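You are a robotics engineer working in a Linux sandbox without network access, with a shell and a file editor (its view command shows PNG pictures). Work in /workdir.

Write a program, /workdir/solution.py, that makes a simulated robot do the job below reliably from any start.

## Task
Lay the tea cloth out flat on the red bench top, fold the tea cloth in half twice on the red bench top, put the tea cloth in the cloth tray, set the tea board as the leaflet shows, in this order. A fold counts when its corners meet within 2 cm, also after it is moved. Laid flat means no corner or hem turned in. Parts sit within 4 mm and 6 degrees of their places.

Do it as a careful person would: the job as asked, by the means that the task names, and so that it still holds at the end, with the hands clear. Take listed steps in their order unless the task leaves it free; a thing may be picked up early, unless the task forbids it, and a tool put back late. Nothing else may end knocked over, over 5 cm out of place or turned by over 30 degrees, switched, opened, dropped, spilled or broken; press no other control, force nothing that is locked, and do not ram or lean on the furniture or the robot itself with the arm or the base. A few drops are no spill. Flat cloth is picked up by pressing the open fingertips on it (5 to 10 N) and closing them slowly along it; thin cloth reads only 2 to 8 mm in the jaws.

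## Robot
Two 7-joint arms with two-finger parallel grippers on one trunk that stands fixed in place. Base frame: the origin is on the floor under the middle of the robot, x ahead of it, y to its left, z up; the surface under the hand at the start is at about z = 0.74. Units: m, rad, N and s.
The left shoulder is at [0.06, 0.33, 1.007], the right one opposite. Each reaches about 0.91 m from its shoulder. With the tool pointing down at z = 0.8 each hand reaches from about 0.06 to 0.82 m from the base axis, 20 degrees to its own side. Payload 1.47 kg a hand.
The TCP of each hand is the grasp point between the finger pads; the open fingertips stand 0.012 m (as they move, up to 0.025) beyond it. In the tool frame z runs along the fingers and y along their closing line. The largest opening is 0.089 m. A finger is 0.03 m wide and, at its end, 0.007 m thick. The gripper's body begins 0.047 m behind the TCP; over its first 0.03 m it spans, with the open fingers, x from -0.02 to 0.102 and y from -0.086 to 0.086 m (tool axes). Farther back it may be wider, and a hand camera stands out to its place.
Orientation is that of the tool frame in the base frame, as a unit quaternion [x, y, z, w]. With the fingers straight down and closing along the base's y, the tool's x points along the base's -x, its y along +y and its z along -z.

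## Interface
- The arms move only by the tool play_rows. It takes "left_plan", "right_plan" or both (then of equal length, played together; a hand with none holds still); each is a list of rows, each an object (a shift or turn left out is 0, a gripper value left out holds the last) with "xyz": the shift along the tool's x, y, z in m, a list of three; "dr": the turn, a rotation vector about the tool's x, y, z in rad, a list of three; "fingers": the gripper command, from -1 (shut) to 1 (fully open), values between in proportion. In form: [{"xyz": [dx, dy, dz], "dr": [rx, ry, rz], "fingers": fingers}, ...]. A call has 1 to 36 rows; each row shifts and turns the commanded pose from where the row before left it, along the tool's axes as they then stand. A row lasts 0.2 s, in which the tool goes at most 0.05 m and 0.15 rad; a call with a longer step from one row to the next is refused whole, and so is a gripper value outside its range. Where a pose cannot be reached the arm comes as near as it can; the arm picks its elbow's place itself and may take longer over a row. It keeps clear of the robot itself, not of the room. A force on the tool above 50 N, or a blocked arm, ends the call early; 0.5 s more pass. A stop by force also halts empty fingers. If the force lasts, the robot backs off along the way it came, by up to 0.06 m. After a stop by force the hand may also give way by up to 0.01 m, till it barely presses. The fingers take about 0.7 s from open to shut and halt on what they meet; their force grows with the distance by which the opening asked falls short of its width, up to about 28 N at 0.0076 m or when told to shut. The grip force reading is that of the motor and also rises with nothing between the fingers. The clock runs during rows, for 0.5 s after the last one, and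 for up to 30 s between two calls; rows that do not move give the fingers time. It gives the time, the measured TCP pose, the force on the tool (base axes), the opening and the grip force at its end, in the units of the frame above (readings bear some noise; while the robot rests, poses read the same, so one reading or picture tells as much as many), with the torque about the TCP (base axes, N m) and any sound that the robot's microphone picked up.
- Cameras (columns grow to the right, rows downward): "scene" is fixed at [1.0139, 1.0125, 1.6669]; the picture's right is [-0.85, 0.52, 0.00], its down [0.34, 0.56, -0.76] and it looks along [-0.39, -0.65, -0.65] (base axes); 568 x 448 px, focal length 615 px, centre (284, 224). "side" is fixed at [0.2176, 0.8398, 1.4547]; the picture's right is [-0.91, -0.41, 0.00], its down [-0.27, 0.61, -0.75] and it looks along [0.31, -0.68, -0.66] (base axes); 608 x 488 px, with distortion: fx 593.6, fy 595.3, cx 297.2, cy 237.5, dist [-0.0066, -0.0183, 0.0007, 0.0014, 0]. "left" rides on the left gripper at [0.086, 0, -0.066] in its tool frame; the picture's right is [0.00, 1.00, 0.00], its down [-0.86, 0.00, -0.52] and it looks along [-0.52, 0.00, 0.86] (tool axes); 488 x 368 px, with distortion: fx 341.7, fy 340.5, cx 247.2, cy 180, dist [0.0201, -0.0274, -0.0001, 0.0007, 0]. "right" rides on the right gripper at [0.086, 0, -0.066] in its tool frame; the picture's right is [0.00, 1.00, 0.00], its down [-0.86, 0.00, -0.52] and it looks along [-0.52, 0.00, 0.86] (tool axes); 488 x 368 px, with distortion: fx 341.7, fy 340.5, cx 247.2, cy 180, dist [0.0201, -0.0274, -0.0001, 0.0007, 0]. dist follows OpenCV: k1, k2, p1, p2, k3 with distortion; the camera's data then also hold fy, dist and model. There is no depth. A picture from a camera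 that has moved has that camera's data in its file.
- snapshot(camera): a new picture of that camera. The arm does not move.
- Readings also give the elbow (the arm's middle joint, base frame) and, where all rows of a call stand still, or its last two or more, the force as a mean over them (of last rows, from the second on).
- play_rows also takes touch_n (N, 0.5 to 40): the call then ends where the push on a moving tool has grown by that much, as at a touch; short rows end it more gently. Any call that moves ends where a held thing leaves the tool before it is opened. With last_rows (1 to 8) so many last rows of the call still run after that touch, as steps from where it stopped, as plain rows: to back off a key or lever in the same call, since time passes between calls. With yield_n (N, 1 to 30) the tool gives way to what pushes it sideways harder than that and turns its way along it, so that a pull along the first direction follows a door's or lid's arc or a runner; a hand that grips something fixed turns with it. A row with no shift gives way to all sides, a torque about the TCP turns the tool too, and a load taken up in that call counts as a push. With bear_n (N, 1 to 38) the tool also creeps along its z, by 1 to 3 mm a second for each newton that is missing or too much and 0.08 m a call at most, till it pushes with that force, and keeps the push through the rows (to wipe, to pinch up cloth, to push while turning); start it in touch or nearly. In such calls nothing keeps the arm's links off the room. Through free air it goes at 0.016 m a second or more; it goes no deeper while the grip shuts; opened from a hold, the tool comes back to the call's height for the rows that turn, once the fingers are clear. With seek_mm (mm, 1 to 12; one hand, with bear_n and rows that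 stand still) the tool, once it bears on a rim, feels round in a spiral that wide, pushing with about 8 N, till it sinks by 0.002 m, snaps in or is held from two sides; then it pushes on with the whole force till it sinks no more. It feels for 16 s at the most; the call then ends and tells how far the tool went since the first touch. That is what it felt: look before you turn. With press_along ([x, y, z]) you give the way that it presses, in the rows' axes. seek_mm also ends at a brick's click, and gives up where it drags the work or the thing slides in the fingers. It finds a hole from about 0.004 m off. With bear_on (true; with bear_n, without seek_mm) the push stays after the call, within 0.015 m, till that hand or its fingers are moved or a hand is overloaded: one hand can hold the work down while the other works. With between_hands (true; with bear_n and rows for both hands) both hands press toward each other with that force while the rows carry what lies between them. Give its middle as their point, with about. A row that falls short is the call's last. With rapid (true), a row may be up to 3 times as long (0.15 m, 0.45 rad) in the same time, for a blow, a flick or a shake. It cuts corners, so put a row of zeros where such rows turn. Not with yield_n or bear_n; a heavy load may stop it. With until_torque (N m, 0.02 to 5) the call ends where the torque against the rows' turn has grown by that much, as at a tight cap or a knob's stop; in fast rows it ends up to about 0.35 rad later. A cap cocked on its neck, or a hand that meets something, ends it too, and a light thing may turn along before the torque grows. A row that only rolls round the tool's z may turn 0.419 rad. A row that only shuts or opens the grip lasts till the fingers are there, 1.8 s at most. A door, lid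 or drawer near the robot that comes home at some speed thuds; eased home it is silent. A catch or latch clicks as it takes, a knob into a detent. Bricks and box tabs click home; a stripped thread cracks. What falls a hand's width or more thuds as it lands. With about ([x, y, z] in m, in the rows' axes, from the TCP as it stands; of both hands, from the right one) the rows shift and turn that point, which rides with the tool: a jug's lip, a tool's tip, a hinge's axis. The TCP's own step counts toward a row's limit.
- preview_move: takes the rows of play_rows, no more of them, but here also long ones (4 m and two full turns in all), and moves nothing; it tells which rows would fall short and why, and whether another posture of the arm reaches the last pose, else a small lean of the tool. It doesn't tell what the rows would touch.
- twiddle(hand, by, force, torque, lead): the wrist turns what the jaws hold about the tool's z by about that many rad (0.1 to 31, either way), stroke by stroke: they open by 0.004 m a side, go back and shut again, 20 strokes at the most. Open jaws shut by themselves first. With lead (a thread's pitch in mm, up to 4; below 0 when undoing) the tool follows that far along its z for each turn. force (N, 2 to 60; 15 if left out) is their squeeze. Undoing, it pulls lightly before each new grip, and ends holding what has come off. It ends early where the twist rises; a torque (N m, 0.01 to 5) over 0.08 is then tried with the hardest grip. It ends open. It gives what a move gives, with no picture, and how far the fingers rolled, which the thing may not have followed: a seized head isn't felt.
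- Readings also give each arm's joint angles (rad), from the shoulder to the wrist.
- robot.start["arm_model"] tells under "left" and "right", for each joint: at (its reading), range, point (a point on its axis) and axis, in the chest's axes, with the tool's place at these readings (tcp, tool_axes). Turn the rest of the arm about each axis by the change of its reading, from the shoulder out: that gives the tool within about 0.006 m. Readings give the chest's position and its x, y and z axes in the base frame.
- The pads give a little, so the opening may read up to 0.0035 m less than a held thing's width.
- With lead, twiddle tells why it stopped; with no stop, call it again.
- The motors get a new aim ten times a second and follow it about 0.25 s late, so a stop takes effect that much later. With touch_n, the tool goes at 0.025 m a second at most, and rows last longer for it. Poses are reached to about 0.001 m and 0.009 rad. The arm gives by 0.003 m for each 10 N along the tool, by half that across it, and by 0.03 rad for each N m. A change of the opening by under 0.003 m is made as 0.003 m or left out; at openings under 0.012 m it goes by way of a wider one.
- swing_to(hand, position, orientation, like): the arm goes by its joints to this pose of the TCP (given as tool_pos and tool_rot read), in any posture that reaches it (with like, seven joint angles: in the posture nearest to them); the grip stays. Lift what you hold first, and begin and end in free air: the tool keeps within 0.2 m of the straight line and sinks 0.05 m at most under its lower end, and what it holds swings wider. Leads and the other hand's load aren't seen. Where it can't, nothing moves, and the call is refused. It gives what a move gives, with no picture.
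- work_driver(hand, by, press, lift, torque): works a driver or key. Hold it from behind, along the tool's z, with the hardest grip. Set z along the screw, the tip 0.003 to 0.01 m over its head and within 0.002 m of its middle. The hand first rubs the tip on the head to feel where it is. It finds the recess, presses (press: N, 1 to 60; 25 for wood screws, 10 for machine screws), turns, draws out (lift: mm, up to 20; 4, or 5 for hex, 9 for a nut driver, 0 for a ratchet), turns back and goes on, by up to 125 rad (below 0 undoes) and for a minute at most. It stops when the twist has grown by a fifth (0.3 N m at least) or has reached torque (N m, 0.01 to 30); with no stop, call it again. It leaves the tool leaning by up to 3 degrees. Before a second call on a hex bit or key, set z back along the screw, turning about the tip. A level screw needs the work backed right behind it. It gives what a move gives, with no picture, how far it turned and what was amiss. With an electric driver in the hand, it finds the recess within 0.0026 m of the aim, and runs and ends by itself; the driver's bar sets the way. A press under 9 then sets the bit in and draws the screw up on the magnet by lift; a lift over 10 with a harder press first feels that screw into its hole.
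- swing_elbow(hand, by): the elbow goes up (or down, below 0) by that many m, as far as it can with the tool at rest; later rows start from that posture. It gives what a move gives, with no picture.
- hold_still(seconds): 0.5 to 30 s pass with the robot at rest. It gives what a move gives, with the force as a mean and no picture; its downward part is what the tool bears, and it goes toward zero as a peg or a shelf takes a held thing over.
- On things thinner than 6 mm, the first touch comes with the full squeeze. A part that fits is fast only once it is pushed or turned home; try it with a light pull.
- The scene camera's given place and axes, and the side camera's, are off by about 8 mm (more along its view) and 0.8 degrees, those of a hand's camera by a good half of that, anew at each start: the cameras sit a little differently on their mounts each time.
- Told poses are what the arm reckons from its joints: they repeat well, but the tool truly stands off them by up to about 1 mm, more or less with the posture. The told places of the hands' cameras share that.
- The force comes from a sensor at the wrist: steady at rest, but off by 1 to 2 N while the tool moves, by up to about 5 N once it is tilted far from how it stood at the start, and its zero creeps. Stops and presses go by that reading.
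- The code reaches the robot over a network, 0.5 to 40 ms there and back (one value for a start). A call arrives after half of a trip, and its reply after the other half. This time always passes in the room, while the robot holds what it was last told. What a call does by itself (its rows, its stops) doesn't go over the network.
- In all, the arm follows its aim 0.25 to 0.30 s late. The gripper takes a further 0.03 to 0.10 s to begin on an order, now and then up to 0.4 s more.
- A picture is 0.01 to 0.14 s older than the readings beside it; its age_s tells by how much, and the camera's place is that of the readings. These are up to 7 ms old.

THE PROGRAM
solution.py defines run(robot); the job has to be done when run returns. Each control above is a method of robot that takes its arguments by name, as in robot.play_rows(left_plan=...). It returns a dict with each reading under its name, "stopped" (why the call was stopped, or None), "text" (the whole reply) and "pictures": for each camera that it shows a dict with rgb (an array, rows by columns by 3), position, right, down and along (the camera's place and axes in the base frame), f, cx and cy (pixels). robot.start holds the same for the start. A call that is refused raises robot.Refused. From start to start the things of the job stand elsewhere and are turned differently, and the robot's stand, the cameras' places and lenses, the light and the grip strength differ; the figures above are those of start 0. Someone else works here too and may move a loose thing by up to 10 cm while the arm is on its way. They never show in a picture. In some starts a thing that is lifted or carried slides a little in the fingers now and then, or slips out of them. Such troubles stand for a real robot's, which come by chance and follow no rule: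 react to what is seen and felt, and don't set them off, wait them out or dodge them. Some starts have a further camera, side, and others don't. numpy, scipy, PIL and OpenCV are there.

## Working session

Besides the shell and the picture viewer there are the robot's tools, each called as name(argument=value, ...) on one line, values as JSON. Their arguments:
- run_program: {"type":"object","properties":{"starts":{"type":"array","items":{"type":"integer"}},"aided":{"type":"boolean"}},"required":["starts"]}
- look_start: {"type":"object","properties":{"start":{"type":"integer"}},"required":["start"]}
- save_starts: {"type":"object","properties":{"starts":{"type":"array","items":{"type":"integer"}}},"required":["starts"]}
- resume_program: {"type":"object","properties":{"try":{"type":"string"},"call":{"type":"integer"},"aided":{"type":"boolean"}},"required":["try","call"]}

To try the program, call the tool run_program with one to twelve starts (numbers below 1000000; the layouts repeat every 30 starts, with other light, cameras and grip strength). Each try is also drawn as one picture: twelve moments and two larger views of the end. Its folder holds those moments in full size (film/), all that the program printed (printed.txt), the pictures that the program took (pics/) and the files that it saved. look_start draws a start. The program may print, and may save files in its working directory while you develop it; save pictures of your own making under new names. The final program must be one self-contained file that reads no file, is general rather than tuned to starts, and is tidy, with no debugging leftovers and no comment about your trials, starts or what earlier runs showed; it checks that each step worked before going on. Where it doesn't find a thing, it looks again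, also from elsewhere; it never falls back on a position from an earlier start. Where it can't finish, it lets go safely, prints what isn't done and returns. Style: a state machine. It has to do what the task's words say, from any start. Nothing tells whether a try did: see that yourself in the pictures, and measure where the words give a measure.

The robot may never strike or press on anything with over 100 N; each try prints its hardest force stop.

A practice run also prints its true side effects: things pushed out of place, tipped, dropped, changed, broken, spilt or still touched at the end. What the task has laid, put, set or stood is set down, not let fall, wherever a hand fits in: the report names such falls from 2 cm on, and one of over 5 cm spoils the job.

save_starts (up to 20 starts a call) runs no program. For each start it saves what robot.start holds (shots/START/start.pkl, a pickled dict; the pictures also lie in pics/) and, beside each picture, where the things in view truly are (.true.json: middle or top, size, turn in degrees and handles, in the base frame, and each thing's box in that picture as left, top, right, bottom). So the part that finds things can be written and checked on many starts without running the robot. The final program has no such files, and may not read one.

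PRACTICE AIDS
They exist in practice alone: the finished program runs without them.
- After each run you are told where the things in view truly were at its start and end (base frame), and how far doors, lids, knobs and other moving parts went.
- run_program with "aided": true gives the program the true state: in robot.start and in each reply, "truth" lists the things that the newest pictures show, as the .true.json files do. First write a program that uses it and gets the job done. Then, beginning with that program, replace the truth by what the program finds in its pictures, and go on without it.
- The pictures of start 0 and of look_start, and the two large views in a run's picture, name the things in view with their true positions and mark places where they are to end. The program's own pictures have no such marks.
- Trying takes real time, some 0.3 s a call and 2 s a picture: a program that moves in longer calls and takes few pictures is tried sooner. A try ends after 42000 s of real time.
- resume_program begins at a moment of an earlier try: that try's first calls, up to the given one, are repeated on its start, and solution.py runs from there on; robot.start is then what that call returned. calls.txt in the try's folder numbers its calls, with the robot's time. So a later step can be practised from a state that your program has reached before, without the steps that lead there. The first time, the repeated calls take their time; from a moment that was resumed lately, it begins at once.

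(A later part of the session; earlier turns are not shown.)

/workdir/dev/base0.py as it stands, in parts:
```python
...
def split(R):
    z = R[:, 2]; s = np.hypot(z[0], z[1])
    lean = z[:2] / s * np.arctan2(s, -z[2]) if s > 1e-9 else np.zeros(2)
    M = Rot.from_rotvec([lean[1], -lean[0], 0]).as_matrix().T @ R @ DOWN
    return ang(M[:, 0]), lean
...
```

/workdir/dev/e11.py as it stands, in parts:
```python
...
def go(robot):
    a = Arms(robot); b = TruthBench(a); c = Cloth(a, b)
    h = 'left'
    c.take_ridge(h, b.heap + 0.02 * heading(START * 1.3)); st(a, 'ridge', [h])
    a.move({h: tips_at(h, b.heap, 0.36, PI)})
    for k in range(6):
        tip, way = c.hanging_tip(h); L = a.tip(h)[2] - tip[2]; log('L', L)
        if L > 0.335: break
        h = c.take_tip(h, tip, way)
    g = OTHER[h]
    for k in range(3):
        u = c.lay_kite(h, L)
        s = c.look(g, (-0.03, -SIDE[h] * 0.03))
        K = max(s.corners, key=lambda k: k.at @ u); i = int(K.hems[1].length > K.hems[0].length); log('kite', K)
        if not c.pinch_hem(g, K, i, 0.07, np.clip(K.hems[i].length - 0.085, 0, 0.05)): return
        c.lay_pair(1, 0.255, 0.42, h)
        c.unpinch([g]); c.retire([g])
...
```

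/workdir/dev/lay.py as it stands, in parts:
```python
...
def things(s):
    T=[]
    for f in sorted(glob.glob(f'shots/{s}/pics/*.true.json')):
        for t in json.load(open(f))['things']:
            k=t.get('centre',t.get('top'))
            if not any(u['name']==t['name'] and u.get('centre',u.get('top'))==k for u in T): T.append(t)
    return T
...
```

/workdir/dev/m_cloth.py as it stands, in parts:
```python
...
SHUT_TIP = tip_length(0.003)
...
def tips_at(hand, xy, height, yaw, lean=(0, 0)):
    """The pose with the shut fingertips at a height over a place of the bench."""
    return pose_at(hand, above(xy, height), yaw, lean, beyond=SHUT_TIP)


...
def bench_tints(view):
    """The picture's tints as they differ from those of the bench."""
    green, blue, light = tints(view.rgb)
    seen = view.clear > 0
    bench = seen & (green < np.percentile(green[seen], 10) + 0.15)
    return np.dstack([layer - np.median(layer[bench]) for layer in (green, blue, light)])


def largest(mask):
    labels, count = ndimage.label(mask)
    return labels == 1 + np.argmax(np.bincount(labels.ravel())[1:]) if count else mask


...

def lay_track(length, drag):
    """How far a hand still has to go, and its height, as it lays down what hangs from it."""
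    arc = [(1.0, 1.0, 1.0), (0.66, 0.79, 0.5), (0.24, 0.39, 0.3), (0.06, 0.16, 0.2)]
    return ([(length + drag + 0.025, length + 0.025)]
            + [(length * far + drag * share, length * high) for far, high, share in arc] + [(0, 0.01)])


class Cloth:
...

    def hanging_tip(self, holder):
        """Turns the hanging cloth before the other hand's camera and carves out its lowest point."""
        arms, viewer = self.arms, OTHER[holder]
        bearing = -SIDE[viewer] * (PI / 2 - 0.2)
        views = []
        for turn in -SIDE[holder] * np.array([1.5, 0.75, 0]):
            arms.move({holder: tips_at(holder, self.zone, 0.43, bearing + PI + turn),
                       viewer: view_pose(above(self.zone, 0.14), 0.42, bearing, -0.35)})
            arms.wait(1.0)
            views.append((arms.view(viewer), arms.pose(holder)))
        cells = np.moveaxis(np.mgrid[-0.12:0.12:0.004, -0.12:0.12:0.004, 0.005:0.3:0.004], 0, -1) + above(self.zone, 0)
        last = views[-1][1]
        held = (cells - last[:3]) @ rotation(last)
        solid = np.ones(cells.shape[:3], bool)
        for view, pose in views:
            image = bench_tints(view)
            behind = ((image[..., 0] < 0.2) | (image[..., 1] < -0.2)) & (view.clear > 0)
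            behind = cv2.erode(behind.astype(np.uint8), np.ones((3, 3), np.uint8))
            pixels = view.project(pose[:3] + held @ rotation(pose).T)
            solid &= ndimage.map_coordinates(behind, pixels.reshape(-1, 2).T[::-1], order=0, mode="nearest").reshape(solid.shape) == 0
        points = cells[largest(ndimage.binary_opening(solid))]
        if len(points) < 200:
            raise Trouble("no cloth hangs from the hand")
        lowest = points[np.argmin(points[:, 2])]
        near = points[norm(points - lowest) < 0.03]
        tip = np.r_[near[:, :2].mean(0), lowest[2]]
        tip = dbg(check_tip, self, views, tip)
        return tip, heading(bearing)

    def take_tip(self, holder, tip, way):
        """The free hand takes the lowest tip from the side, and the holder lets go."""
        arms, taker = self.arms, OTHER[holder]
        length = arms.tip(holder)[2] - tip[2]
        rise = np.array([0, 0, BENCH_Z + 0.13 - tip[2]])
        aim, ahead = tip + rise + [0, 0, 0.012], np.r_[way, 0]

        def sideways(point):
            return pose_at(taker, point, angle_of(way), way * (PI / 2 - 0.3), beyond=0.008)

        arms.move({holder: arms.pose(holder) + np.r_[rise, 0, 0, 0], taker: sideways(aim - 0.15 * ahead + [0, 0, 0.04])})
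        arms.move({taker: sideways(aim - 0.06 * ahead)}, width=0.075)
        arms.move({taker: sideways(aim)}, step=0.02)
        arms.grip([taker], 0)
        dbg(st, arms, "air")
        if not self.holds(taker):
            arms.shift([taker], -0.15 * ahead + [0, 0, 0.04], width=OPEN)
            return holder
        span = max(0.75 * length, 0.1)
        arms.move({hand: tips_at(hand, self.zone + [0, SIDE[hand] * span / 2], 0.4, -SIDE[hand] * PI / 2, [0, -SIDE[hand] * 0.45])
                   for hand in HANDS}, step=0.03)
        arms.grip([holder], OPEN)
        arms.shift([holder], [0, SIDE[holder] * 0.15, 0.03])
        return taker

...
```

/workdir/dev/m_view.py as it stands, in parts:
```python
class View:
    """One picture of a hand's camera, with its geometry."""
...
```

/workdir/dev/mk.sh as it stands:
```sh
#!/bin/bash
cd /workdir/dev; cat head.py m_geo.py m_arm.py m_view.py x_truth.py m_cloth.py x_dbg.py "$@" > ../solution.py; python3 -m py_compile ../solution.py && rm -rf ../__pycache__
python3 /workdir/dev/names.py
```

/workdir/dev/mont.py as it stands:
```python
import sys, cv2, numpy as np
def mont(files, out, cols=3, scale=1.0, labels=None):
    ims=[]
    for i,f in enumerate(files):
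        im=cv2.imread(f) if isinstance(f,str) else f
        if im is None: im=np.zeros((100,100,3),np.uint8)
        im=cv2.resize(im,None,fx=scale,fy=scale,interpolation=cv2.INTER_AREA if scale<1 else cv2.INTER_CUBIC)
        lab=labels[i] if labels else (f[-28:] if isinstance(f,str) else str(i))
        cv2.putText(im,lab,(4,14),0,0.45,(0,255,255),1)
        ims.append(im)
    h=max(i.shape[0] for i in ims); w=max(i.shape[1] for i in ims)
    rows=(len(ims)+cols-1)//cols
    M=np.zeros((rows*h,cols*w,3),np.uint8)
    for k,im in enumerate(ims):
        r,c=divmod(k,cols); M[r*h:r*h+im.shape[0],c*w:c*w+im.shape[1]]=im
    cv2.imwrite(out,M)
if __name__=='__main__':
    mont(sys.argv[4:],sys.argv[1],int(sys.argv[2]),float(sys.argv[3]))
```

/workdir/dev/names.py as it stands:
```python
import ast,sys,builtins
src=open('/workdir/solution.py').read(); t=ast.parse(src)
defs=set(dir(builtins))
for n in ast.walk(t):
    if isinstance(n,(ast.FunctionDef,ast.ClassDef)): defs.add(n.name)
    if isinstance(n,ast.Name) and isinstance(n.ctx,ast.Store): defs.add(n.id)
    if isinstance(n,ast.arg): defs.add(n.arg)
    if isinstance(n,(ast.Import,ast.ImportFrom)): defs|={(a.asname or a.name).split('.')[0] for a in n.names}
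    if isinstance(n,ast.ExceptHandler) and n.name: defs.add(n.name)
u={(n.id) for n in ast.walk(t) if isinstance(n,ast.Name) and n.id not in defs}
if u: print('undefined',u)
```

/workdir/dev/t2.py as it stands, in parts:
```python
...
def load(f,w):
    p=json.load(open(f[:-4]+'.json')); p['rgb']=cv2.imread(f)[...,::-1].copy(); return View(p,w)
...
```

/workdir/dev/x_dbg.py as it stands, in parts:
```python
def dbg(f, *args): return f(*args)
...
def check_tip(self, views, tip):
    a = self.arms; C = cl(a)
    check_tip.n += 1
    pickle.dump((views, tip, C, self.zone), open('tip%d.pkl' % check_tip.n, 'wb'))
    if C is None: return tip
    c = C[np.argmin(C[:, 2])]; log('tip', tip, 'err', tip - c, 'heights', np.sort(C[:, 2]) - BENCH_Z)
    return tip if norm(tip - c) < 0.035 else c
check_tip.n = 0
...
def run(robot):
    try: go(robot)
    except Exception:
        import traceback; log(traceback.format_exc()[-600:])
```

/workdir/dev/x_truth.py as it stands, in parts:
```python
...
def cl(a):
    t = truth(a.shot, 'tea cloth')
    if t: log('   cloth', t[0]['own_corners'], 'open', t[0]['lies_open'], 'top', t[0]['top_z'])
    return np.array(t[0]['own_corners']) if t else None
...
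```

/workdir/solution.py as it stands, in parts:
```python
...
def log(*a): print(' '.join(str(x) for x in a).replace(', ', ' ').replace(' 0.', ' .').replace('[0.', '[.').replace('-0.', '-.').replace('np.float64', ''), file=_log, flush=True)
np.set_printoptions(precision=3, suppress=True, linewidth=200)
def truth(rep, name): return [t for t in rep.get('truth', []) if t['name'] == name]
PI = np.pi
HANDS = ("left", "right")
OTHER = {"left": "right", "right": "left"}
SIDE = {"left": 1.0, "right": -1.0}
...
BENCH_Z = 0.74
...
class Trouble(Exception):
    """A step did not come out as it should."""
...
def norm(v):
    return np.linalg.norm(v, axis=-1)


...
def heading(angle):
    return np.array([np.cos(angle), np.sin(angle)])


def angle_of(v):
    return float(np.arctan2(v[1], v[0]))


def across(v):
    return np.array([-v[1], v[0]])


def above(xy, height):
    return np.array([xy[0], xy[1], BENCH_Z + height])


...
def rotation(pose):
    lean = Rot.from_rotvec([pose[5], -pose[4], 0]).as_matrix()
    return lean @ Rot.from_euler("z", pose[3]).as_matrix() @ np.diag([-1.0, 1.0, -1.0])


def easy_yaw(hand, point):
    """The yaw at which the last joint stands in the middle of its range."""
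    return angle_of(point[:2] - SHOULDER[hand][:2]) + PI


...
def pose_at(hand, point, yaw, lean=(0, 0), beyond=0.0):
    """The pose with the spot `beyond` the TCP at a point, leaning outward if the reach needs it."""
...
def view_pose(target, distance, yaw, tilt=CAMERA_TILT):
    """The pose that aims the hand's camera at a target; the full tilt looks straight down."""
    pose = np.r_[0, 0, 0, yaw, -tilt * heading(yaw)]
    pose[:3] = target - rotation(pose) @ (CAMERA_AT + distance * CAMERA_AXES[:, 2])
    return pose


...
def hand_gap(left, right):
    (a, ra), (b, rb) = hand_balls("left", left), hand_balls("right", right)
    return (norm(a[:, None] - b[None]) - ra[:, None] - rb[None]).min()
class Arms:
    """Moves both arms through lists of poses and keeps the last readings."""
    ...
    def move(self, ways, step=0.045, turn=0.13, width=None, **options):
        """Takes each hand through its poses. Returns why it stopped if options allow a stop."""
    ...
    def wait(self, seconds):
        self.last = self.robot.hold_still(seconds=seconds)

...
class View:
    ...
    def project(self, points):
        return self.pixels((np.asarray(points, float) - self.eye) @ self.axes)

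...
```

run_program(starts=[8,14,18,20,54,58,2,3], aided=true)

```text
start 8: the program ran to its end; ended at 55 s after 31 calls; force stops 0; side effects: tc cloth is still touched; picture: runs/016_start8/film.png
truly, at the start (base frame, m): tea cloth middle [0.501, 0.036, 0.759], its own corners [[0.471, 0.122, 0.746], [0.45, 0.027, 0.741], [0.454, -0.044, 0.741], [0.579, 0.053, 0.741]], 21% lying open; red bench top top [0.625, 0.03, 0.74], turned -90.0 degrees; tray top [0.669, 0.295, 0.745], turned -107.0 degrees; tea board middle [0.349, 0.399, 0.751], turned -97.0 degrees; brewing pot middle [0.374, -0.094, 0.771], turned 120.0 degrees; leaf caddy middle [0.332, -0.394, 0.772], turned 180.0 degrees; tasting cup middle [0.463, -0.182, 0.759], turned -103.0 degrees; tasting cup middle [0.66, -0.232, 0.759], turned 76.0 degrees; tasting cup middle [0.59, -0.337, 0.759], turned 146.0 degrees; tasting cup middle [0.279, -0.298, 0.759], turned 82.0 degrees; tea strainer middle [0.574, -0.449, 0.762], turned 20.0 degrees; pot lid middle [0.448, -0.303, 0.755], turned -93.0 degrees; cloth tray middle [0.669, 0.295, 0.749], turned -107.0 degrees; leaflet middle [0.841, -0.09, 0.873], turned -84.0 degrees
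truly, at the end (base frame, m): tea cloth middle [0.484, -0.009, 1.123], its own corners [[0.49, -0.01, 0.995], [0.479, -0.08, 1.103], [0.496, -0.063, 1.123], [0.504, 0.027, 1.057]], 13% lying open; red bench top top [0.625, 0.03, 0.74], turned -90.0 degrees; tray top [0.669, 0.295, 0.745], turned -107.0 degrees; tea board middle [0.349, 0.399, 0.751], turned -97.0 degrees; brewing pot middle [0.409, -0.377, 0.771], turned 133.0 degrees; leaf caddy middle [0.332, -0.394, 0.772], turned 180.0 degrees; tasting cup middle [0.364, -0.29, 0.759], turned -116.0 degrees; tasting cup middle [0.66, -0.29, 0.759], turned 73.0 degrees; tasting cup middle [0.59, -0.337, 0.759], turned 146.0 degrees; tasting cup middle [0.279, -0.298, 0.759], turned 82.0 degrees; tea strainer middle [0.574, -0.449, 0.762], turned 20.0 degrees; pot lid middle [0.448, -0.303, 0.755], turned -93.0 degrees

start 14: the program ran to its end; ended at 76 s after 40 calls; force stops 0; side effects: tc cloth is still touched; picture: runs/016_start14/film.png
truly, at the start (base frame, m): tea cloth middle [0.569, 0.057, 0.759], its own corners [[0.524, 0.139, 0.746], [0.523, 0.045, 0.741], [0.541, -0.043, 0.741], [0.64, 0.071, 0.742]], 22% lying open; red bench top top [0.675, 0.08, 0.74], turned -90.0 degrees; tray top [0.577, 0.357, 0.745], turned -85.0 degrees; tea board middle [0.371, 0.356, 0.751], turned -89.0 degrees; brewing pot middle [0.425, -0.395, 0.771], turned 86.0 degrees; leaf caddy middle [0.507, -0.144, 0.772], turned 62.0 degrees; tasting cup middle [0.363, -0.001, 0.759], turned 176.0 degrees; tasting cup middle [0.504, -0.27, 0.759], turned -63.0 degrees; tasting cup middle [0.403, -0.206, 0.759], turned -165.0 degrees; tasting cup middle [0.58, -0.346, 0.759], turned -46.0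 degrees; tea strainer middle [0.677, -0.164, 0.762], turned 114.0 degrees; pot lid middle [0.378, -0.302, 0.755], turned 66.0 degrees; cloth tray middle [0.577, 0.357, 0.749], turned -85.0 degrees
truly, at the end (base frame, m): tea cloth middle [0.487, -0.015, 1.073], its own corners [[0.455, -0.057, 0.936], [0.484, -0.036, 0.962], [0.505, 0.007, 1.028], [0.514, 0.025, 1.031]], 14% lying open; red bench top top [0.675, 0.08, 0.74], turned -90.0 degrees; tray top [0.577, 0.357, 0.745], turned -85.0 degrees; tea board middle [0.371, 0.356, 0.751], turned -89.0 degrees; brewing pot middle [0.425, -0.395, 0.771], turned 86.0 degrees; leaf caddy middle [0.586, -0.267, 0.772], turned 86.0 degrees; tasting cup middle [0.334, -0.371, 0.759], turned 154.0 degrees; tasting cup middle [0.504, -0.27, 0.759], turned -63.0 degrees; tasting cup middle [0.486, -0.198, 0.759], turned -160.0 degrees; tasting cup middle [0.58, -0.346, 0.759], turned -46.0 degrees; tea strainer middle [0.675, -0.266, 0.762], turned 106.0 degrees; pot lid middle [0.378, -0.302, 0.755], turned 66.0 degrees

start 18: the program ran to its end; ended at 59 s after 30 calls; force stops 0; side effects: tc cloth is still touched; picture: runs/016_start18/film.png
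truly, at the start (base frame, m): tea cloth middle [0.653, -0.095, 0.758], its own corners [[0.606, -0.007, 0.745], [0.605, -0.104, 0.741], [0.617, -0.183, 0.741], [0.734, -0.077, 0.741]], 24% lying open; red bench top top [0.775, -0.12, 0.74], turned -90.0 degrees; tray top [0.72, 0.224, 0.745], turned -90.0 degrees; tea board middle [0.502, 0.312, 0.751], turned -92.0 degrees; brewing pot middle [0.762, -0.308, 0.771], turned -55.0 degrees; leaf caddy middle [0.434, -0.11, 0.772], turned -61.0 degrees; tasting cup middle [0.676, -0.392, 0.759], turned -34.0 degrees; tasting cup middle [0.453, -0.191, 0.759], turned -135.0 degrees; tasting cup middle [0.584, -0.52, 0.759], turned -33.0 degrees; tasting cup middle [0.528, -0.336, 0.759], turned 133.0 degrees; tea strainer middle [0.451, -0.302, 0.762], turned -5.0 degrees; pot lid middle [0.66, -0.287, 0.755], turned 129.0 degrees; cloth tray middle [0.72, 0.224, 0.749], turned -90.0 degrees
truly, at the end (base frame, m): tea cloth middle [0.537, -0.038, 1.112], its own corners [[0.541, -0.13, 1.009], [0.581, -0.049, 1.053], [0.548, -0.086, 1.128], [0.56, 0.014, 1.012]], 14% lying open; red bench top top [0.775, -0.12, 0.74], turned -90.0 degrees; tray top [0.72, 0.224, 0.745], turned -90.0 degrees; tea board middle [0.502, 0.312, 0.751], turned -92.0 degrees; brewing pot middle [0.762, -0.308, 0.771], turned -55.0 degrees; leaf caddy middle [0.595, -0.38, 0.772], turned -96.0 degrees; tasting cup middle [0.676, -0.392, 0.759], turned -34.0 degrees; tasting cup middle [0.456, -0.383, 0.759], turned -148.0 degrees; tasting cup middle [0.584, -0.52, 0.759], turned -33.0 degrees; tasting cup middle [0.528, -0.336, 0.759], turned 133.0 degrees; tea strainer middle [0.451, -0.302, 0.762], turned -5.0 degrees; pot lid middle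 [0.66, -0.287, 0.755], turned 129.0 degrees

start 20: the program ran to its end; ended at 89 s after 46 calls; force stops 0; side effects: tc cloth is still touched; picture: runs/016_start20/film.png
truly, at the start (base frame, m): tea cloth middle [0.641, 0.176, 0.757], its own corners [[0.642, 0.268, 0.746], [0.588, 0.207, 0.741], [0.57, 0.106, 0.741], [0.739, 0.162, 0.766]], 24% lying open; red bench top top [0.725, 0.23, 0.74], turned -90.0 degrees; tray top [0.697, 0.589, 0.745], turned -70.0 degrees; tea board middle [0.444, 0.588, 0.751], turned -83.0 degrees; brewing pot middle [0.42, 0.313, 0.771], turned 59.0 degrees; leaf caddy middle [0.471, 0.052, 0.772], turned -155.0 degrees; tasting cup middle [0.694, -0.193, 0.759], turned -142.0 degrees; tasting cup middle [0.533, -0.132, 0.759], turned 151.0 degrees; tasting cup middle [0.658, -0.095, 0.759], turned -123.0 degrees; tasting cup middle [0.407, -0.154, 0.759], turned 165.0 degrees; tea strainer middle [0.537, -0.232, 0.762], turned -131.0 degrees; pot lid middle [0.444, -0.252, 0.755], turned 149.0 degrees
truly, at the end (base frame, m): tea cloth middle [0.532, 0.0, 1.09], its own corners [[0.514, -0.012, 0.975], [0.553, -0.039, 1.007], [0.566, 0.004, 1.012], [0.55, 0.077, 1.009]], 13% lying open; red bench top top [0.725, 0.23, 0.74], turned -90.0 degrees; tray top [0.697, 0.589, 0.745], turned -70.0 degrees; tea board middle [0.444, 0.588, 0.751], turned -83.0 degrees; brewing pot middle [0.42, 0.313, 0.771], turned 59.0 degrees; leaf caddy middle [0.499, 0.304, 0.772], turned -127.0 degrees; tasting cup middle [0.695, -0.245, 0.759], turned -146.0 degrees; tasting cup middle [0.614, -0.251, 0.759], turned 136.0 degrees; tasting cup middle [0.659, -0.32, 0.759], turned 145.0 degrees; tasting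 cup middle [0.387, -0.311, 0.759], turned 145.0 degrees; tea strainer middle [0.537, -0.232, 0.762], turned -131.0 degrees; pot lid middle [0.444, -0.252, 0.755], turned 149.0 degrees

start 54: the program ran to its end; ended at 57 s after 31 calls; force stops 0; side effects: tc cloth is still touched; picture: runs/016_start54/film.png
truly, at the start (base frame, m): tea cloth middle [0.564, 0.074, 0.756], its own corners [[0.572, 0.166, 0.745], [0.509, 0.107, 0.742], [0.489, 0.039, 0.751], [0.618, 0.04, 0.741]], 25% lying open; red bench top top [0.675, 0.08, 0.74], turned -90.0 degrees; tray top [0.604, 0.427, 0.745], turned -98.0 degrees; tea board middle [0.38, 0.402, 0.751], turned -89.0 degrees; brewing pot middle [0.358, -0.353, 0.771], turned -105.0 degrees; leaf caddy middle [0.76, -0.22, 0.772], turned 23.0 degrees; tasting cup middle [0.332, 0.196, 0.759], turned 97.0 degrees; tasting cup middle [0.605, -0.215, 0.759], turned 14.0 degrees; tasting cup middle [0.357, 0.045, 0.759], turned -95.0 degrees; tasting cup middle [0.635, -0.443, 0.759], turned -17.0 degrees; tea strainer middle [0.478, -0.196, 0.762], turned -110.0 degrees; pot lid middle [0.369, -0.26, 0.755], turned 165.0 degrees; cloth tray middle [0.604, 0.427, 0.749], turned -98.0 degrees
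truly, at the end (base frame, m): tea cloth middle [0.49, 0.039, 1.131], its own corners [[0.427, 0.024, 1.067], [0.464, -0.045, 1.074], [0.469, -0.014, 1.143], [0.503, 0.118, 1.082]], 18% lying open; red bench top top [0.675, 0.08, 0.74], turned -90.0 degrees; tray top [0.604, 0.427, 0.745], turned -98.0 degrees; tea board middle [0.38, 0.402, 0.751], turned -89.0 degrees; brewing pot middle [0.358, -0.353, 0.771], turned -105.0 degrees; leaf caddy middle [0.76, -0.22, 0.772], turned 23.0 degrees; tasting cup middle [0.329, 0.58, 0.759], turned 165.0 degrees; tasting cup middle [0.605, -0.215, 0.759], turned 14.0 degrees; tasting cup middle [0.451, -0.275, 0.759], turned -122.0 degrees; tasting cup middle [0.635, -0.443, 0.759], turned -17.0 degrees; tea strainer middle [0.478, -0.196, 0.762], turned -110.0 degrees; pot lid middle [0.369, -0.26, 0.755], turned 165.0 degrees

start 58: the program ran to its end; ended at 86 s after 46 calls; force stops 0; side effects: tc cloth is still touched; picture: runs/016_start58/film.png
truly, at the start (base frame, m): tea cloth middle [0.562, 0.1, 0.757], its own corners [[0.577, 0.195, 0.743], [0.512, 0.129, 0.741], [0.49, 0.04, 0.741], [0.669, 0.096, 0.741]], 25% lying open; red bench top top [0.675, 0.08, 0.74], turned -90.0 degrees; tray top [0.703, 0.423, 0.745], turned -68.0 degrees; tea board middle [0.369, 0.37, 0.751], turned -89.0 degrees; brewing pot middle [0.55, -0.251, 0.771], turned 57.0 degrees; leaf caddy middle [0.358, 0.108, 0.772], turned 148.0 degrees; tasting cup middle [0.349, -0.052, 0.759], turned 163.0 degrees; tasting cup middle [0.37, -0.362, 0.759], turned 101.0 degrees; tasting cup middle [0.463, -0.113, 0.759], turned -127.0 degrees; tasting cup middle [0.65, -0.141, 0.759], turned -133.0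 degrees; tea strainer middle [0.453, -0.296, 0.762], turned -172.0 degrees; pot lid middle [0.394, -0.203, 0.755], turned -98.0 degrees
truly, at the end (base frame, m): tea cloth middle [0.487, -0.012, 1.098], its own corners [[0.448, 0.023, 0.957], [0.512, -0.064, 1.016], [0.468, -0.089, 1.097], [0.535, 0.05, 1.061]], 12% lying open; red bench top top [0.675, 0.08, 0.74], turned -90.0 degrees; tray top [0.703, 0.423, 0.745], turned -68.0 degrees; tea board middle [0.369, 0.37, 0.751], turned -89.0 degrees; brewing pot middle [0.55, -0.251, 0.771], turned 57.0 degrees; leaf caddy middle [0.496, 0.28, 0.772], turned -176.0 degrees; tasting cup middle [0.45, -0.38, 0.759], turned 154.0 degrees; tasting cup middle [0.37, -0.362, 0.759], turned 101.0 degrees; tasting cup middle [0.53, -0.33, 0.759], turned 134.0 degrees; tasting cup middle [0.65, -0.265, 0.759], turned -144.0 degrees; tea strainer middle [0.453, -0.296, 0.762], turned -172.0 degrees; pot lid middle [0.374, -0.265, 0.755], turned -94.0 degrees

start 2: the program ran to its end; ended at 93 s after 49 calls; force stops 0; side effects: tc cloth is still touched; picture: runs/016_start2/film.png
truly, at the start (base frame, m): tea cloth middle [0.424, 0.334, 0.759], its own corners [[0.407, 0.413, 0.743], [0.387, 0.328, 0.741], [0.393, 0.232, 0.741], [0.518, 0.34, 0.741]], 22% lying open; red bench top top [0.575, 0.28, 0.74], turned -90.0 degrees; tray top [0.554, 0.641, 0.745], turned -116.0 degrees; tea board middle [0.299, 0.61, 0.751], turned -94.0 degrees; brewing pot middle [0.317, 0.136, 0.771], turned -165.0 degrees; leaf caddy middle [0.346, -0.098, 0.772], turned -159.0 degrees; tasting cup middle [0.232, 0.026, 0.759], turned -165.0 degrees; tasting cup middle [0.417, 0.095, 0.759], turned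 100.0 degrees; tasting cup middle [0.251, -0.13, 0.759], turned 33.0 degrees; tasting cup middle [0.302, 0.021, 0.759], turned -10.0 degrees; tea strainer middle [0.578, -0.057, 0.762], turned 58.0 degrees; pot lid middle [0.278, 0.4, 0.755], turned -163.0 degrees; cloth tray middle [0.554, 0.641, 0.749], turned -116.0 degrees
truly, at the end (base frame, m): tea cloth middle [0.559, 0.015, 1.097], its own corners [[0.532, 0.022, 0.962], [0.593, -0.014, 1.005], [0.586, -0.001, 1.065], [0.551, 0.046, 1.041]], 12% lying open; red bench top top [0.575, 0.28, 0.74], turned -90.0 degrees; tray top [0.554, 0.641, 0.745], turned -116.0 degrees; tea board middle [0.299, 0.61, 0.751], turned -94.0 degrees; brewing pot middle [0.288, 0.175, 0.771], turned -133.0 degrees; leaf caddy middle [0.29, -0.059, 0.772], turned -148.0 degrees; tasting cup middle [0.232, 0.026, 0.759], turned -165.0 degrees; tasting cup middle [0.24, 0.11, 0.759], turned 13.0 degrees; tasting cup middle [0.251, -0.13, 0.759], turned 33.0 degrees; tasting cup middle [0.302, 0.021, 0.759], turned -10.0 degrees; tea strainer middle [0.581, -0.264, 0.762], turned 36.0 degrees; pot lid middle [0.422, 0.526, 0.755], turned -152.0 degrees

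start 3: the program ran to its end; ended at 89 s after 44 calls; force stops 0; side effects: tc cloth is still touched; picture: runs/016_start3/film.png
truly, at the start (base frame, m): tea cloth middle [0.581, 0.277, 0.766], its own corners [[0.568, 0.375, 0.744], [0.535, 0.293, 0.751], [0.517, 0.187, 0.741], [0.652, 0.271, 0.741]], 21% lying open; red bench top top [0.675, 0.28, 0.74], turned -90.0 degrees; tray top [0.723, 0.614, 0.745], turned -78.0 degrees; tea board middle [0.407, 0.604, 0.751], turned -90.0 degrees; brewing pot middle [0.487, 0.114, 0.771], turned -87.0 degrees; leaf caddy middle [0.696, -0.099, 0.772], turned -10.0 degrees; tasting cup middle [0.35, -0.161, 0.759], turned -19.0 degrees; tasting cup middle [0.388, -0.045, 0.759], turned 15.0 degrees; tasting cup middle [0.557, -0.007, 0.759], turned 154.0 degrees; tasting cup middle [0.513, -0.114, 0.759], turned -148.0 degrees; tea strainer middle [0.603, -0.194, 0.762], turned 83.0 degrees; pot lid middle [0.392, 0.145, 0.755], turned -109.0 degrees; leaflet middle [0.752, 0.214, 0.873], turned -91.0 degrees
truly, at the end (base frame, m): tea cloth middle [0.466, 0.179, 1.076], its own corners [[0.438, 0.172, 0.94], [0.493, 0.217, 0.957], [0.494, 0.182, 1.044], [0.455, 0.215, 1.042]], 11% lying open; red bench top top [0.675, 0.28, 0.74], turned -90.0 degrees; tray top [0.723, 0.614, 0.745], turned -78.0 degrees; tea board middle [0.407, 0.604, 0.751], turned -90.0 degrees; brewing pot middle [0.463, -0.183, 0.771], turned -155.0 degrees; leaf caddy middle [0.696, -0.099, 0.772], turned -10.0 degrees; tasting cup middle [0.35, -0.161, 0.759], turned -19.0 degrees; tasting cup middle [0.414, -0.111, 0.759], turned 5.0 degrees; tasting cup middle [0.596, -0.109, 0.759], turned 172.0 degrees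; tasting cup middle [0.513, -0.114, 0.759], turned -148.0 degrees; tea strainer middle [0.603, -0.194, 0.762], turned 83.0 degrees; pot lid middle [0.391, 0.42, 0.755], turned -63.0 degrees
```

```bash
cd /workdir; for s in 8 18 3; do tail -9 runs/016_start$s/log.txt | cut -c1-200; done; cat > dev/tipshow.py <<'E'
import sys,glob,pickle,os; sys.path.insert(0,'/workdir'); sys.path.insert(0,'/workdir/dev')
import solution as S, numpy as np, cv2
from mont import mont
class U(pickle.Unpickler):
    def find_class(self,m,n): return getattr(S,n) if n=='View' else super().find_class(m,n)
ims=[];L=[]
for f in sys.argv[2:]:
    views,tip,C,zone=U(open(f,'rb')).load()
    for v,p in views:
        im=v.rgb[...,::-1].copy()
        for q,col in ([(tip,(0,255,0))]+([(c,(0,255,255)) for c in C] if C is not None else [])):
            w=p[:3]+((q-views[-1][1][:3])@S.rotation(views[-1][1]))@S.rotation(p).T
            cv2.circle(im,tuple(int(x) for x in v.project(w)),4,col,1)
        ims.append(im[::-1,::-1].copy()); L.append(f.split('start')[1])
mont(ims,'/workdir/view/a.png',6,float(sys.argv[1]),L)
E
ls runs/016_start8/ runs/016_start8/pics
```

```text
    tip = dbg(check_tip self views tip)
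  File "solution.py" line 704 in dbg
    def dbg(f *args): return f(*args)
                              ~^^^^^^^
  File "solution.py" line 722 in check_tip
    pickle.dump((views tip C self.zone) open('tip%d.pkl' % check_tip.n 'wb'))
    ~~~~~~~~~~~^^^^^^^^^^^^^^^^^^^^^^^^^^^^^^^^^^^^^^^^^^^^^^^^^^^^^^^^^^^^^^^^^^^
_pickle.PicklingError: Can't pickle <class '<run_path>.View'>: import of module '<run_path>' failed

    tip = dbg(check_tip self views tip)
  File "solution.py" line 704 in dbg
    def dbg(f *args): return f(*args)
                              ~^^^^^^^
  File "solution.py" line 722 in check_tip
    pickle.dump((views tip C self.zone) open('tip%d.pkl' % check_tip.n 'wb'))
    ~~~~~~~~~~~^^^^^^^^^^^^^^^^^^^^^^^^^^^^^^^^^^^^^^^^^^^^^^^^^^^^^^^^^^^^^^^^^^^
_pickle.PicklingError: Can't pickle <class '<run_path>.View'>: import of module '<run_path>' failed

    tip = dbg(check_tip self views tip)
  File "solution.py" line 704 in dbg
    def dbg(f *args): return f(*args)
                              ~^^^^^^^
  File "solution.py" line 722 in check_tip
    pickle.dump((views tip C self.zone) open('tip%d.pkl' % check_tip.n 'wb'))
    ~~~~~~~~~~~^^^^^^^^^^^^^^^^^^^^^^^^^^^^^^^^^^^^^^^^^^^^^^^^^^^^^^^^^^^^^^^^^^^
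_pickle.PicklingError: Can't pickle <class '<run_path>.View'>: import of module '<run_path>' failed

runs/016_start8/:
calls.txt
film
film.png
log.txt
pics
printed.txt
solution.py
tip1.pkl
world.pkl

runs/016_start8/pics:
000_left.json
000_left.png
000_right.json
000_right.png
000_scene.json
000_scene.png
000_side.json
000_side.png
032_right.json
032_right.png
036_right.json
036_right.png
039_right.json
039_right.png
```

```bash
cd /workdir; python3 - <<'E'
p='/workdir/dev/x_dbg.py'; s=open(p).read()
s=s.replace("pickle.dump((views, tip, C, self.zone)","pickle.dump(([(v.__dict__, p) for v, p in views], tip, C, self.zone)")
open(p,'w').write(s)
p='/workdir/dev/tipshow.py'; s=open(p).read()
s=s.replace("views,tip,C,zone=U(open(f,'rb')).load()","views,tip,C,zone=pickle.load(open(f,'rb')); views=[(mk(d),p) for d,p in views]")
s=s.replace("ims=[];L=[]","def mk(d):\n    v=S.View.__new__(S.View); v.__dict__.update(d); return v\nims=[];L=[]")
open(p,'w').write(s)
E
dev/mk.sh e11.py; cat dev/show.sh; python3 - <<'E'
import sys,glob; sys.path.insert(0,'/workdir/dev'); from mont import mont
import cv2
F=[];L=[]
for s in (8,14,18,20,54,58,2,3):
    f=sorted(glob.glob(f'/workdir/runs/016_start{s}/pics/*_right.png'))[-3:]; F+=[cv2.imread(x)[::-1,::-1].copy() for x in f]; L+=[str(s)]*3
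mont(F,'/workdir/view/a.png',6,0.55,L)
E
```

```text
#!/bin/bash
# usage: show.sh runprefix cols scale [grep]
cd /workdir
python3 dev/mont.py view/a.png $2 $3 $(for d in $(ls -dv runs/$1*); do ls $d/pics/*.png | grep -v /000_ | grep -E "${4:-.}"; done)
```

View /workdir/view/a.png

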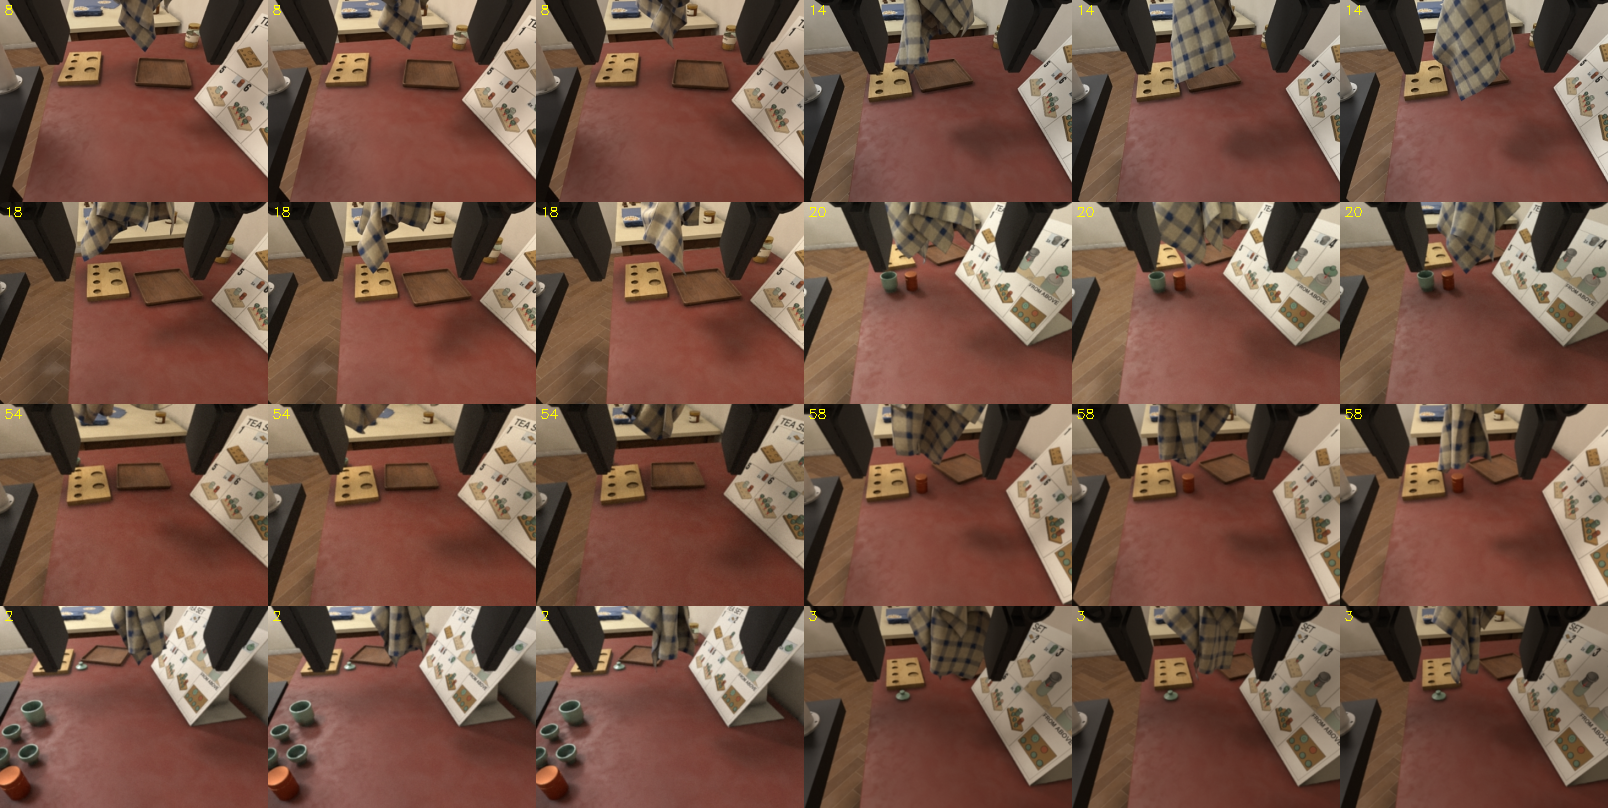

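```bash
cd /workdir; python3 - <<'E'
p='/workdir/dev/m_cloth.py'; s=open(p).read()
i=s.index("    def hanging_tip(self"); j=s.index("    def take_tip(self")
s=s[:i]+'''    def hang(self, holder, height, turn=0.0):
        """The pose in which a hand lets the cloth hang over the work place."""
        return tips_at(holder, self.zone, height, easy_yaw(holder, self.zone) + SIDE[holder] * turn)

    def hanging_tip(self, holder, height):
        """Turns the hanging cloth before the other hand's camera. Returns its lowest tip in the tool's frame."""
        arms, viewer = self.arms, OTHER[holder]
        post = view_pose(above(self.zone, 0.1), 0.36, side_bearing(viewer), -0.55)
        plane = np.mgrid[-0.12:0.12:0.004, 0.01:0.16:0.004]
        plane = above(self.zone, 0) + plane[0, ..., None] * np.r_[across(heading(post[3])), 0] + plane[1, ..., None] * [0, 0, 1]
        for _ in range(4):
            arms.move({holder: self.hang(holder, height, 2.0), viewer: post})
            arms.wait(0.8)
            view = arms.view(viewer)
            cloth = lookup(hanging_mask(view), view.project(plane))
            lowest = plane[cloth][:, 2].min() - BENCH_Z if cloth.sum() > 20 else 0.18
            height = float(np.clip(height + 0.085 - lowest, 0.18, 0.47))
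            if lowest < 0.15:
                break
        views = []
        for turn in np.linspace(2.0, -1.0, 6):
            arms.move({holder: self.hang(holder, height, turn)})
            arms.wait(0.6)
            views.append((arms.view(viewer), arms.pose(holder)))
        tip = tip_from_views(views)
        tip = dbg(check_tip, self, views, tip)
        return tip

'''+s[j:]
i=s.index("    def take_tip(self"); j=s.index("        arms.move({taker: sideways(aim - 0.06")
s=s[:i]+'''    def take_tip(self, holder, tip):
        """The free hand takes a hanging tip from the side, and the holder lets go."""
        arms, taker = self.arms, OTHER[holder]
        length = tip[2] - SHUT_TIP
        way = heading(side_bearing(taker))
        ahead = np.r_[way, 0]
        pose = min((self.hang(holder, length + 0.13, turn) for turn in np.linspace(-1.0, 2.2, 17)),
                   key=lambda pose: (rotation(pose) @ tip) @ ahead + 0.005 * heading(pose[3])[1] * SIDE[holder])
        aim = pose[:3] + rotation(pose) @ tip + [0, 0, 0.012]

        def sideways(point):
            return pose_at(taker, point, angle_of(way), way * (PI / 2 - 0.3), beyond=0.008)

        arms.move({holder: pose, taker: sideways(aim - 0.15 * ahead + [0, 0, 0.04])})
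'''+s[j:]
s=s.replace('''def lay_track(length''','''def side_bearing(hand):
    """The way in which a hand faces the cloth that hangs from the other."""
    return -SIDE[hand] * (PI / 2 - 0.2)


def lookup(image, pixels):
    index = np.moveaxis(np.rint(pixels).astype(int), -1, 0)
    return image[index[1].clip(0, image.shape[0] - 1), index[0].clip(0, image.shape[1] - 1)]


def hanging_mask(view):
    """The cloth that hangs into a picture taken from the side."""
    image = bench_tints(view)
    mask = (image[..., 0] > 0.25) & (image[..., 1] > -0.15) & (view.clear > 0)
    return largest(ndimage.binary_opening(ndimage.binary_closing(mask, iterations=2, border_value=1)))


def tip_from_views(views):
    """The low point, in the holder's frame, at which most pictures show a tip of the cloth."""
    last = views[-1][1]
    cells = np.mgrid[-0.14:0.14:0.004, -0.14:0.14:0.004, 0.02:0.17:0.004].reshape(3, -1).T + above(last, 0)
    held = (cells - last[:3]) @ rotation(last)
    votes = np.zeros(len(cells))
    for view, pose in views:
        mask = hanging_mask(view)
        first = np.where(mask.any(0), mask.argmax(0), mask.shape[0])
        columns = np.flatnonzero((first == ndimage.minimum_filter1d(first, 21)) & mask.any(0))
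        marks = np.ones(mask.shape, bool)
        marks[first[columns], columns] = False
        pixels = view.project(pose[:3] + held @ rotation(pose).T)
        votes += np.exp(-lookup(ndimage.distance_transform_edt(marks), pixels) ** 2 / 128)
        votes -= np.minimum(lookup(ndimage.distance_transform_edt(~mask & (view.clear > 0)), pixels) / 15, 1) ** 2
    best = np.argmax(np.where(votes > 1.5, votes - 40 * cells[:, 2], -np.inf))
    if votes[best] <= 1.5:
        raise Trouble("no tip of the hanging cloth was seen")
    return held[best]


def lay_track(length''')
open(p,'w').write(s)
p='/workdir/dev/x_dbg.py'; s=open(p).read()
s=s.replace('''    c = C[np.argmin(C[:, 2])]; log('tip', tip, 'err', tip - c, 'heights', np.sort(C[:, 2]) - BENCH_Z)
    return tip if norm(tip - c) < 0.035 else c''','''    p = views[-1][1]; C = (C - p[:3]) @ rotation(p); c = C[np.argmin(norm(C - tip))]; log('tip', tip, 'err', tip - c, 'depths', np.sort(C[:, 2]))
    return tip if norm(tip - c) < 0.035 else C[np.argmax(C[:, 2])]''')
open(p,'w').write(s)
p='/workdir/dev/e11.py'; s=open(p).read()
s=s.replace('''        tip, way = c.hanging_tip(h); L = a.tip(h)[2] - tip[2]; log('L', L)''','''        tip = c.hanging_tip(h, 0.43 if k else 0.32); L = tip[2] - SHUT_TIP; log('L', L)''').replace("take_tip(h, tip, way)","take_tip(h, tip)").replace("b.heap, 0.36","b.heap, 0.32")
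open(p,'w').write(s)
p='/workdir/dev/tipshow.py'; s=open(p).read()
s=s.replace("[(tip,(0,255,0))]","[(views[-1][1][:3]+S.rotation(views[-1][1])@tip,(0,255,0))]").replace("        for q,col","        cv2.drawContours(im,cv2.findContours(S.hanging_mask(v).astype(np.uint8),cv2.RETR_LIST,cv2.CHAIN_APPROX_NONE)[0],-1,(255,255,0),1)\n        for q,col").replace("views=[(mk(d),p) for d,p in views]","views=[(mk(d),p) for d,p in views]; tip=S.tip_from_views(views)").replace("im[::-1,::-1].copy()","im[::-1,::-1][40:280,100:390].copy()")
open(p,'w').write(s)
E
cat > dev/mock.py <<'E'
"""kinematic mock: only catches exceptions and refused rows"""
import sys,pickle,os; sys.path.insert(0,'/workdir'); sys.path.insert(0,'/workdir/dev')
os.makedirs('/tmp/mock',exist_ok=True)
import numpy as np,cv2
from lay import things
n=int(sys.argv[1]) if len(sys.argv)>1 else 8
T=things(n); start=pickle.load(open(f'shots/{n}/start.pkl','rb')); os.chdir('/tmp/mock')
import solution as S
from scipy.spatial.transform import Rotation as Rot
class Robot:
    class Refused(Exception): pass
    def __init__(s): s.start=dict(start,truth=T); s.r=dict(s.start); s.hangs=0; s.n=0; s.gap=9
    def rep(s,**k): s.n+=1; return dict(s.r,stopped=None,text='',**k)
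    def play_rows(s,left_plan=None,right_plan=None,**o):
        assert not(left_plan and right_plan) or len(left_plan)==len(right_plan)
        for i in range(len(left_plan or right_plan)):
            assert i<36
            for h,P in(('left',left_plan),('right',right_plan)):
                if not P: continue
                r=P[i]; R=Rot.from_quat(s.r[h+'_tool_rot']); assert S.norm(r.get('xyz',[0]))<=.0501 and S.norm(r.get('dr',[0]))<=.1501,r
                p=np.array(s.r[h+'_tool_pos'])+R.apply(r.get('xyz',[0,0,0])); p[2]=max(p[2],.755); s.r[h+'_tool_pos']=p
                s.r[h+'_tool_rot']=(R*Rot.from_rotvec(r.get('dr',[0,0,0]))).as_quat()
                if 'fingers' in r: s.r[h+'_width']=max((r['fingers']+1)/2*.089,.003)
            a=S.Arms(s); a.last=s.r; g=S.hand_gap(a.pose('left'),a.pose('right'))
            if g<0.0 and g<s.gap: print('GAP',round(g,3),a.pose('left'),a.pose('right')); s.gap=g
        s.r['time']+=.2*(i+1)+.5
        return s.rep()
    def swing_to(s,hand,position,orientation,like=None): s.r[hand+'_tool_pos']=position; s.r[hand+'_tool_rot']=orientation; return s.rep()
    def hold_still(s,seconds): return s.rep()
    def snapshot(s,camera):
        if camera=='scene': return dict(truth=[])
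        R=Rot.from_quat(s.r[camera+'_tool_rot']).as_matrix(); A=R@S.CAMERA_AXES; o=S.OTHER[camera]
        pic=dict(start['pictures'][camera],right=A[:,0],down=A[:,1],along=A[:,2],position=s.r[camera+'_tool_pos']+R@S.CAMERA_AT)
        im=np.zeros((368,488,3),np.uint8)+np.uint8([130,60,55]); v=S.View(dict(pic,rgb=im),.089); p=np.array(s.r[o+'_tool_pos'])
        if A[2,2]>-.7:
            s.hangs+=1; L=.25 if s.hangs<9 else .41; Ro=Rot.from_quat(s.r[o+'_tool_rot']).as_matrix()
            P=p+np.array([[0,0,0],[.02,.01,L],[.05,0,L-.06],[-.05,0,L-.06],[0,.05,L-.06],[0,-.05,L-.06]])@Ro.T; C=P[1:5]
        else: P=C=np.array([[.49+.1475*i,.1475*j,.742] for i,j in((1,1),(1,-1),(-1,-1),(-1,1))])+[0,0,0]
        cv2.fillConvexPoly(im,cv2.convexHull(v.project(P).astype(np.int32)),(210,180,150))
        s.k=getattr(s,'k',0)+(A[2,2]<=-.7)
        return dict(pictures={camera:dict(pic,rgb=im)},truth=[t for t in T if t['name']!='tea cloth']+[dict(name='tea cloth',centre=[.5,0,.75],own_corners=C,lies_open=1. if s.k>4 else .5,top_z=.742)])
r=Robot(); S.run(r); print('calls',r.n,'time',r.r['time'])
E
dev/mk.sh e11.py; time python3 dev/mock.py 8 2>&1 | grep -v "cloth \[\[" | cut -c1-170 | tail -50
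```

```text
tip [.02  .009 .41 ] err [-.    -.001  .   ] depths [.35 .35 .35 .41]
L .3859999999999999
 [ .637 -.147  .742]
 [ .343 -.147  .742]
 [ .343  .147  .742]] open .5 top .742
  o1 sides [.296 .297 .296 .295] area 1.015
kite Corner(at=array([.639 .147]) hems=[Hem(way=array([-1.  .]) length=0.304) Hem(way=array([ . -1.]) length=0.3)] skew=(3.8314613853396295e-05))
  gap .269740742214799 1.9314249532855365 .6427171231675066
held t 89.49999999999999 | l [.507 .134 .756] F[. . .] w0.003 
stretch .29 .41999999999999993
 [ .637 -.147  .742]
 [ .343 -.147  .742]
 [ .343  .147  .742]] open .5 top .742
  o2 sides [.296 .297 .296 .295] area 1.015
D Corner(at=array([.639 .147]) hems=[Hem(way=array([-1.  .]) length=0.304) Hem(way=array([ . -1.]) length=0.3)] skew=(3.8314613853396295e-05))
  gap .30643290594698014 .3252053228794747 .7200578984045958
held t 122.29999999999998 | l [.625 .081 .756] F[. . .] w0.003 
stretch .2899999999999998 .32000000000000006
 [ .637 -.147  .742]
 [ .343 -.147  .742]
 [ .343  .147  .742]] open .5 top .742
  o3 sides [.297 .296 .297 .296] area 1.017
best .5998878667165461 Corner(at=array([.639 .149]) hems=[Hem(way=array([-1.  .]) length=0.302) Hem(way=array([ . -1.]) length=0.302)] skew=(0.00019075501824983299)) Corn
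pair {'left': (array([.625 .141]) array([ . -1.]) 3.1416175087673093) 'right': (array([ .625 -.138]) array([-.  1.]) 3.1416175087673093)} -1.0
held t 161.9 | l [.625 .082 .756] F[. . .] w0.003 | r [ .625 -.08   .756] F[. . .] w0.003 
stretch .1574979554497158 .1924979554497157
 [ .637 -.147  .742]
 [ .343 -.147  .742]
 [ .343  .147  .742]] open .5 top .742
  o4 sides [.297 .296 .297 .296] area 1.017
best .5998878667165461 Corner(at=array([.639 .149]) hems=[Hem(way=array([-1.  .]) length=0.302) Hem(way=array([ . -1.]) length=0.302)] skew=(0.00019075501824983299)) Corn
pair {'left': (array([.625 .141]) array([ . -1.]) 3.1416175087673093) 'right': (array([ .625 -.138]) array([-.  1.]) 3.1416175087673093)} -1.0
held t 197.10000000000005 | l [.625 .082 .756] F[. . .] w0.003 | r [ .625 -.08   .756] F[. . .] w0.003 
stretch .15749795544971582 .1924979554497157
 [ .637 -.147  .742]
 [ .343 -.147  .742]
 [ .343  .147  .742]] open 1.0 top .742
  o5 sides [.297 .296 .297 .296] area 1.017
FLAT at 221.00000000000009
held t 232.9000000000001 | l [.491 .133 .756] F[. . .] w0.003 | r [ .491 -.131  .756] F[. . .] w0.003 
 [ .637 -.147  .742]
 [ .343 -.147  .742]
 [ .343  .147  .742]] open 1.0 top .742
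  o6 sides [.296 .293 .296 .296] area 1.010
held t 255.30000000000007 | l [.491 .    .756] F[. . .] w0.003 
 [ .637 -.147  .742]
 [ .343 -.147  .742]
 [ .343  .147  .742]] open 1.0 top .742
  o7 sides [.295 .288 .298 .3  ] area 1.003
calls 138 time 268.50000000000006
real	0m1.549s
user	0m1.979s
sys	0m0.146s
```

```bash
cd /workdir; python3 - <<'E'
p='/workdir/dev/m_cloth.py'; s=open(p).read()
s=s.replace("0.01:0.16:0.004]","0.01:0.1:0.004]").replace("else 0.18\n","else 0.16\n").replace("height + 0.085 - lowest","height + 0.075 - lowest").replace("if lowest < 0.15:","if lowest < 0.1:").replace("0.02:0.17:0.004","0.02:0.14:0.004")
s=s.replace("return largest(ndimage.binary_opening(ndimage.binary_closing(mask, iterations=2, border_value=1)))","return ndimage.binary_opening(ndimage.binary_closing(mask, iterations=2))")
s=s.replace('''        first = np.where(mask.any(0), mask.argmax(0), mask.shape[0])
        columns = np.flatnonzero((first == ndimage.minimum_filter1d(first, 21)) & mask.any(0))
        marks = np.ones(mask.shape, bool)
        marks[first[columns], columns] = False
''','''        under = cv2.dilate(np.roll(mask, 1, 0).astype(np.uint8), np.ones((10, 21), np.uint8), anchor=(10, 9))
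        marks = ~mask | (under > 0)
''')
open(p,'w').write(s)
p='/workdir/dev/x_truth.py'; s=open(p).read()
s=s.replace("log('   cloth', t[0]['own_corners']","log('   cloth', np.array(t[0]['own_corners']).tolist()")
open(p,'w').write(s)
E
dev/mk.sh e11.py; python3 dev/mock.py 8 2>&1 | grep -E "tip|GAP|Error|calls" | cut -c1-170 | tail
```

```text
tip [.021 .009 .252] err [ .001 -.001  .002] depths [.19 .19 .19 .25]
tip [.02  .009 .411] err [-.    -.001  .001] depths [.35 .35 .35 .41]
calls 138 time 268.3
```

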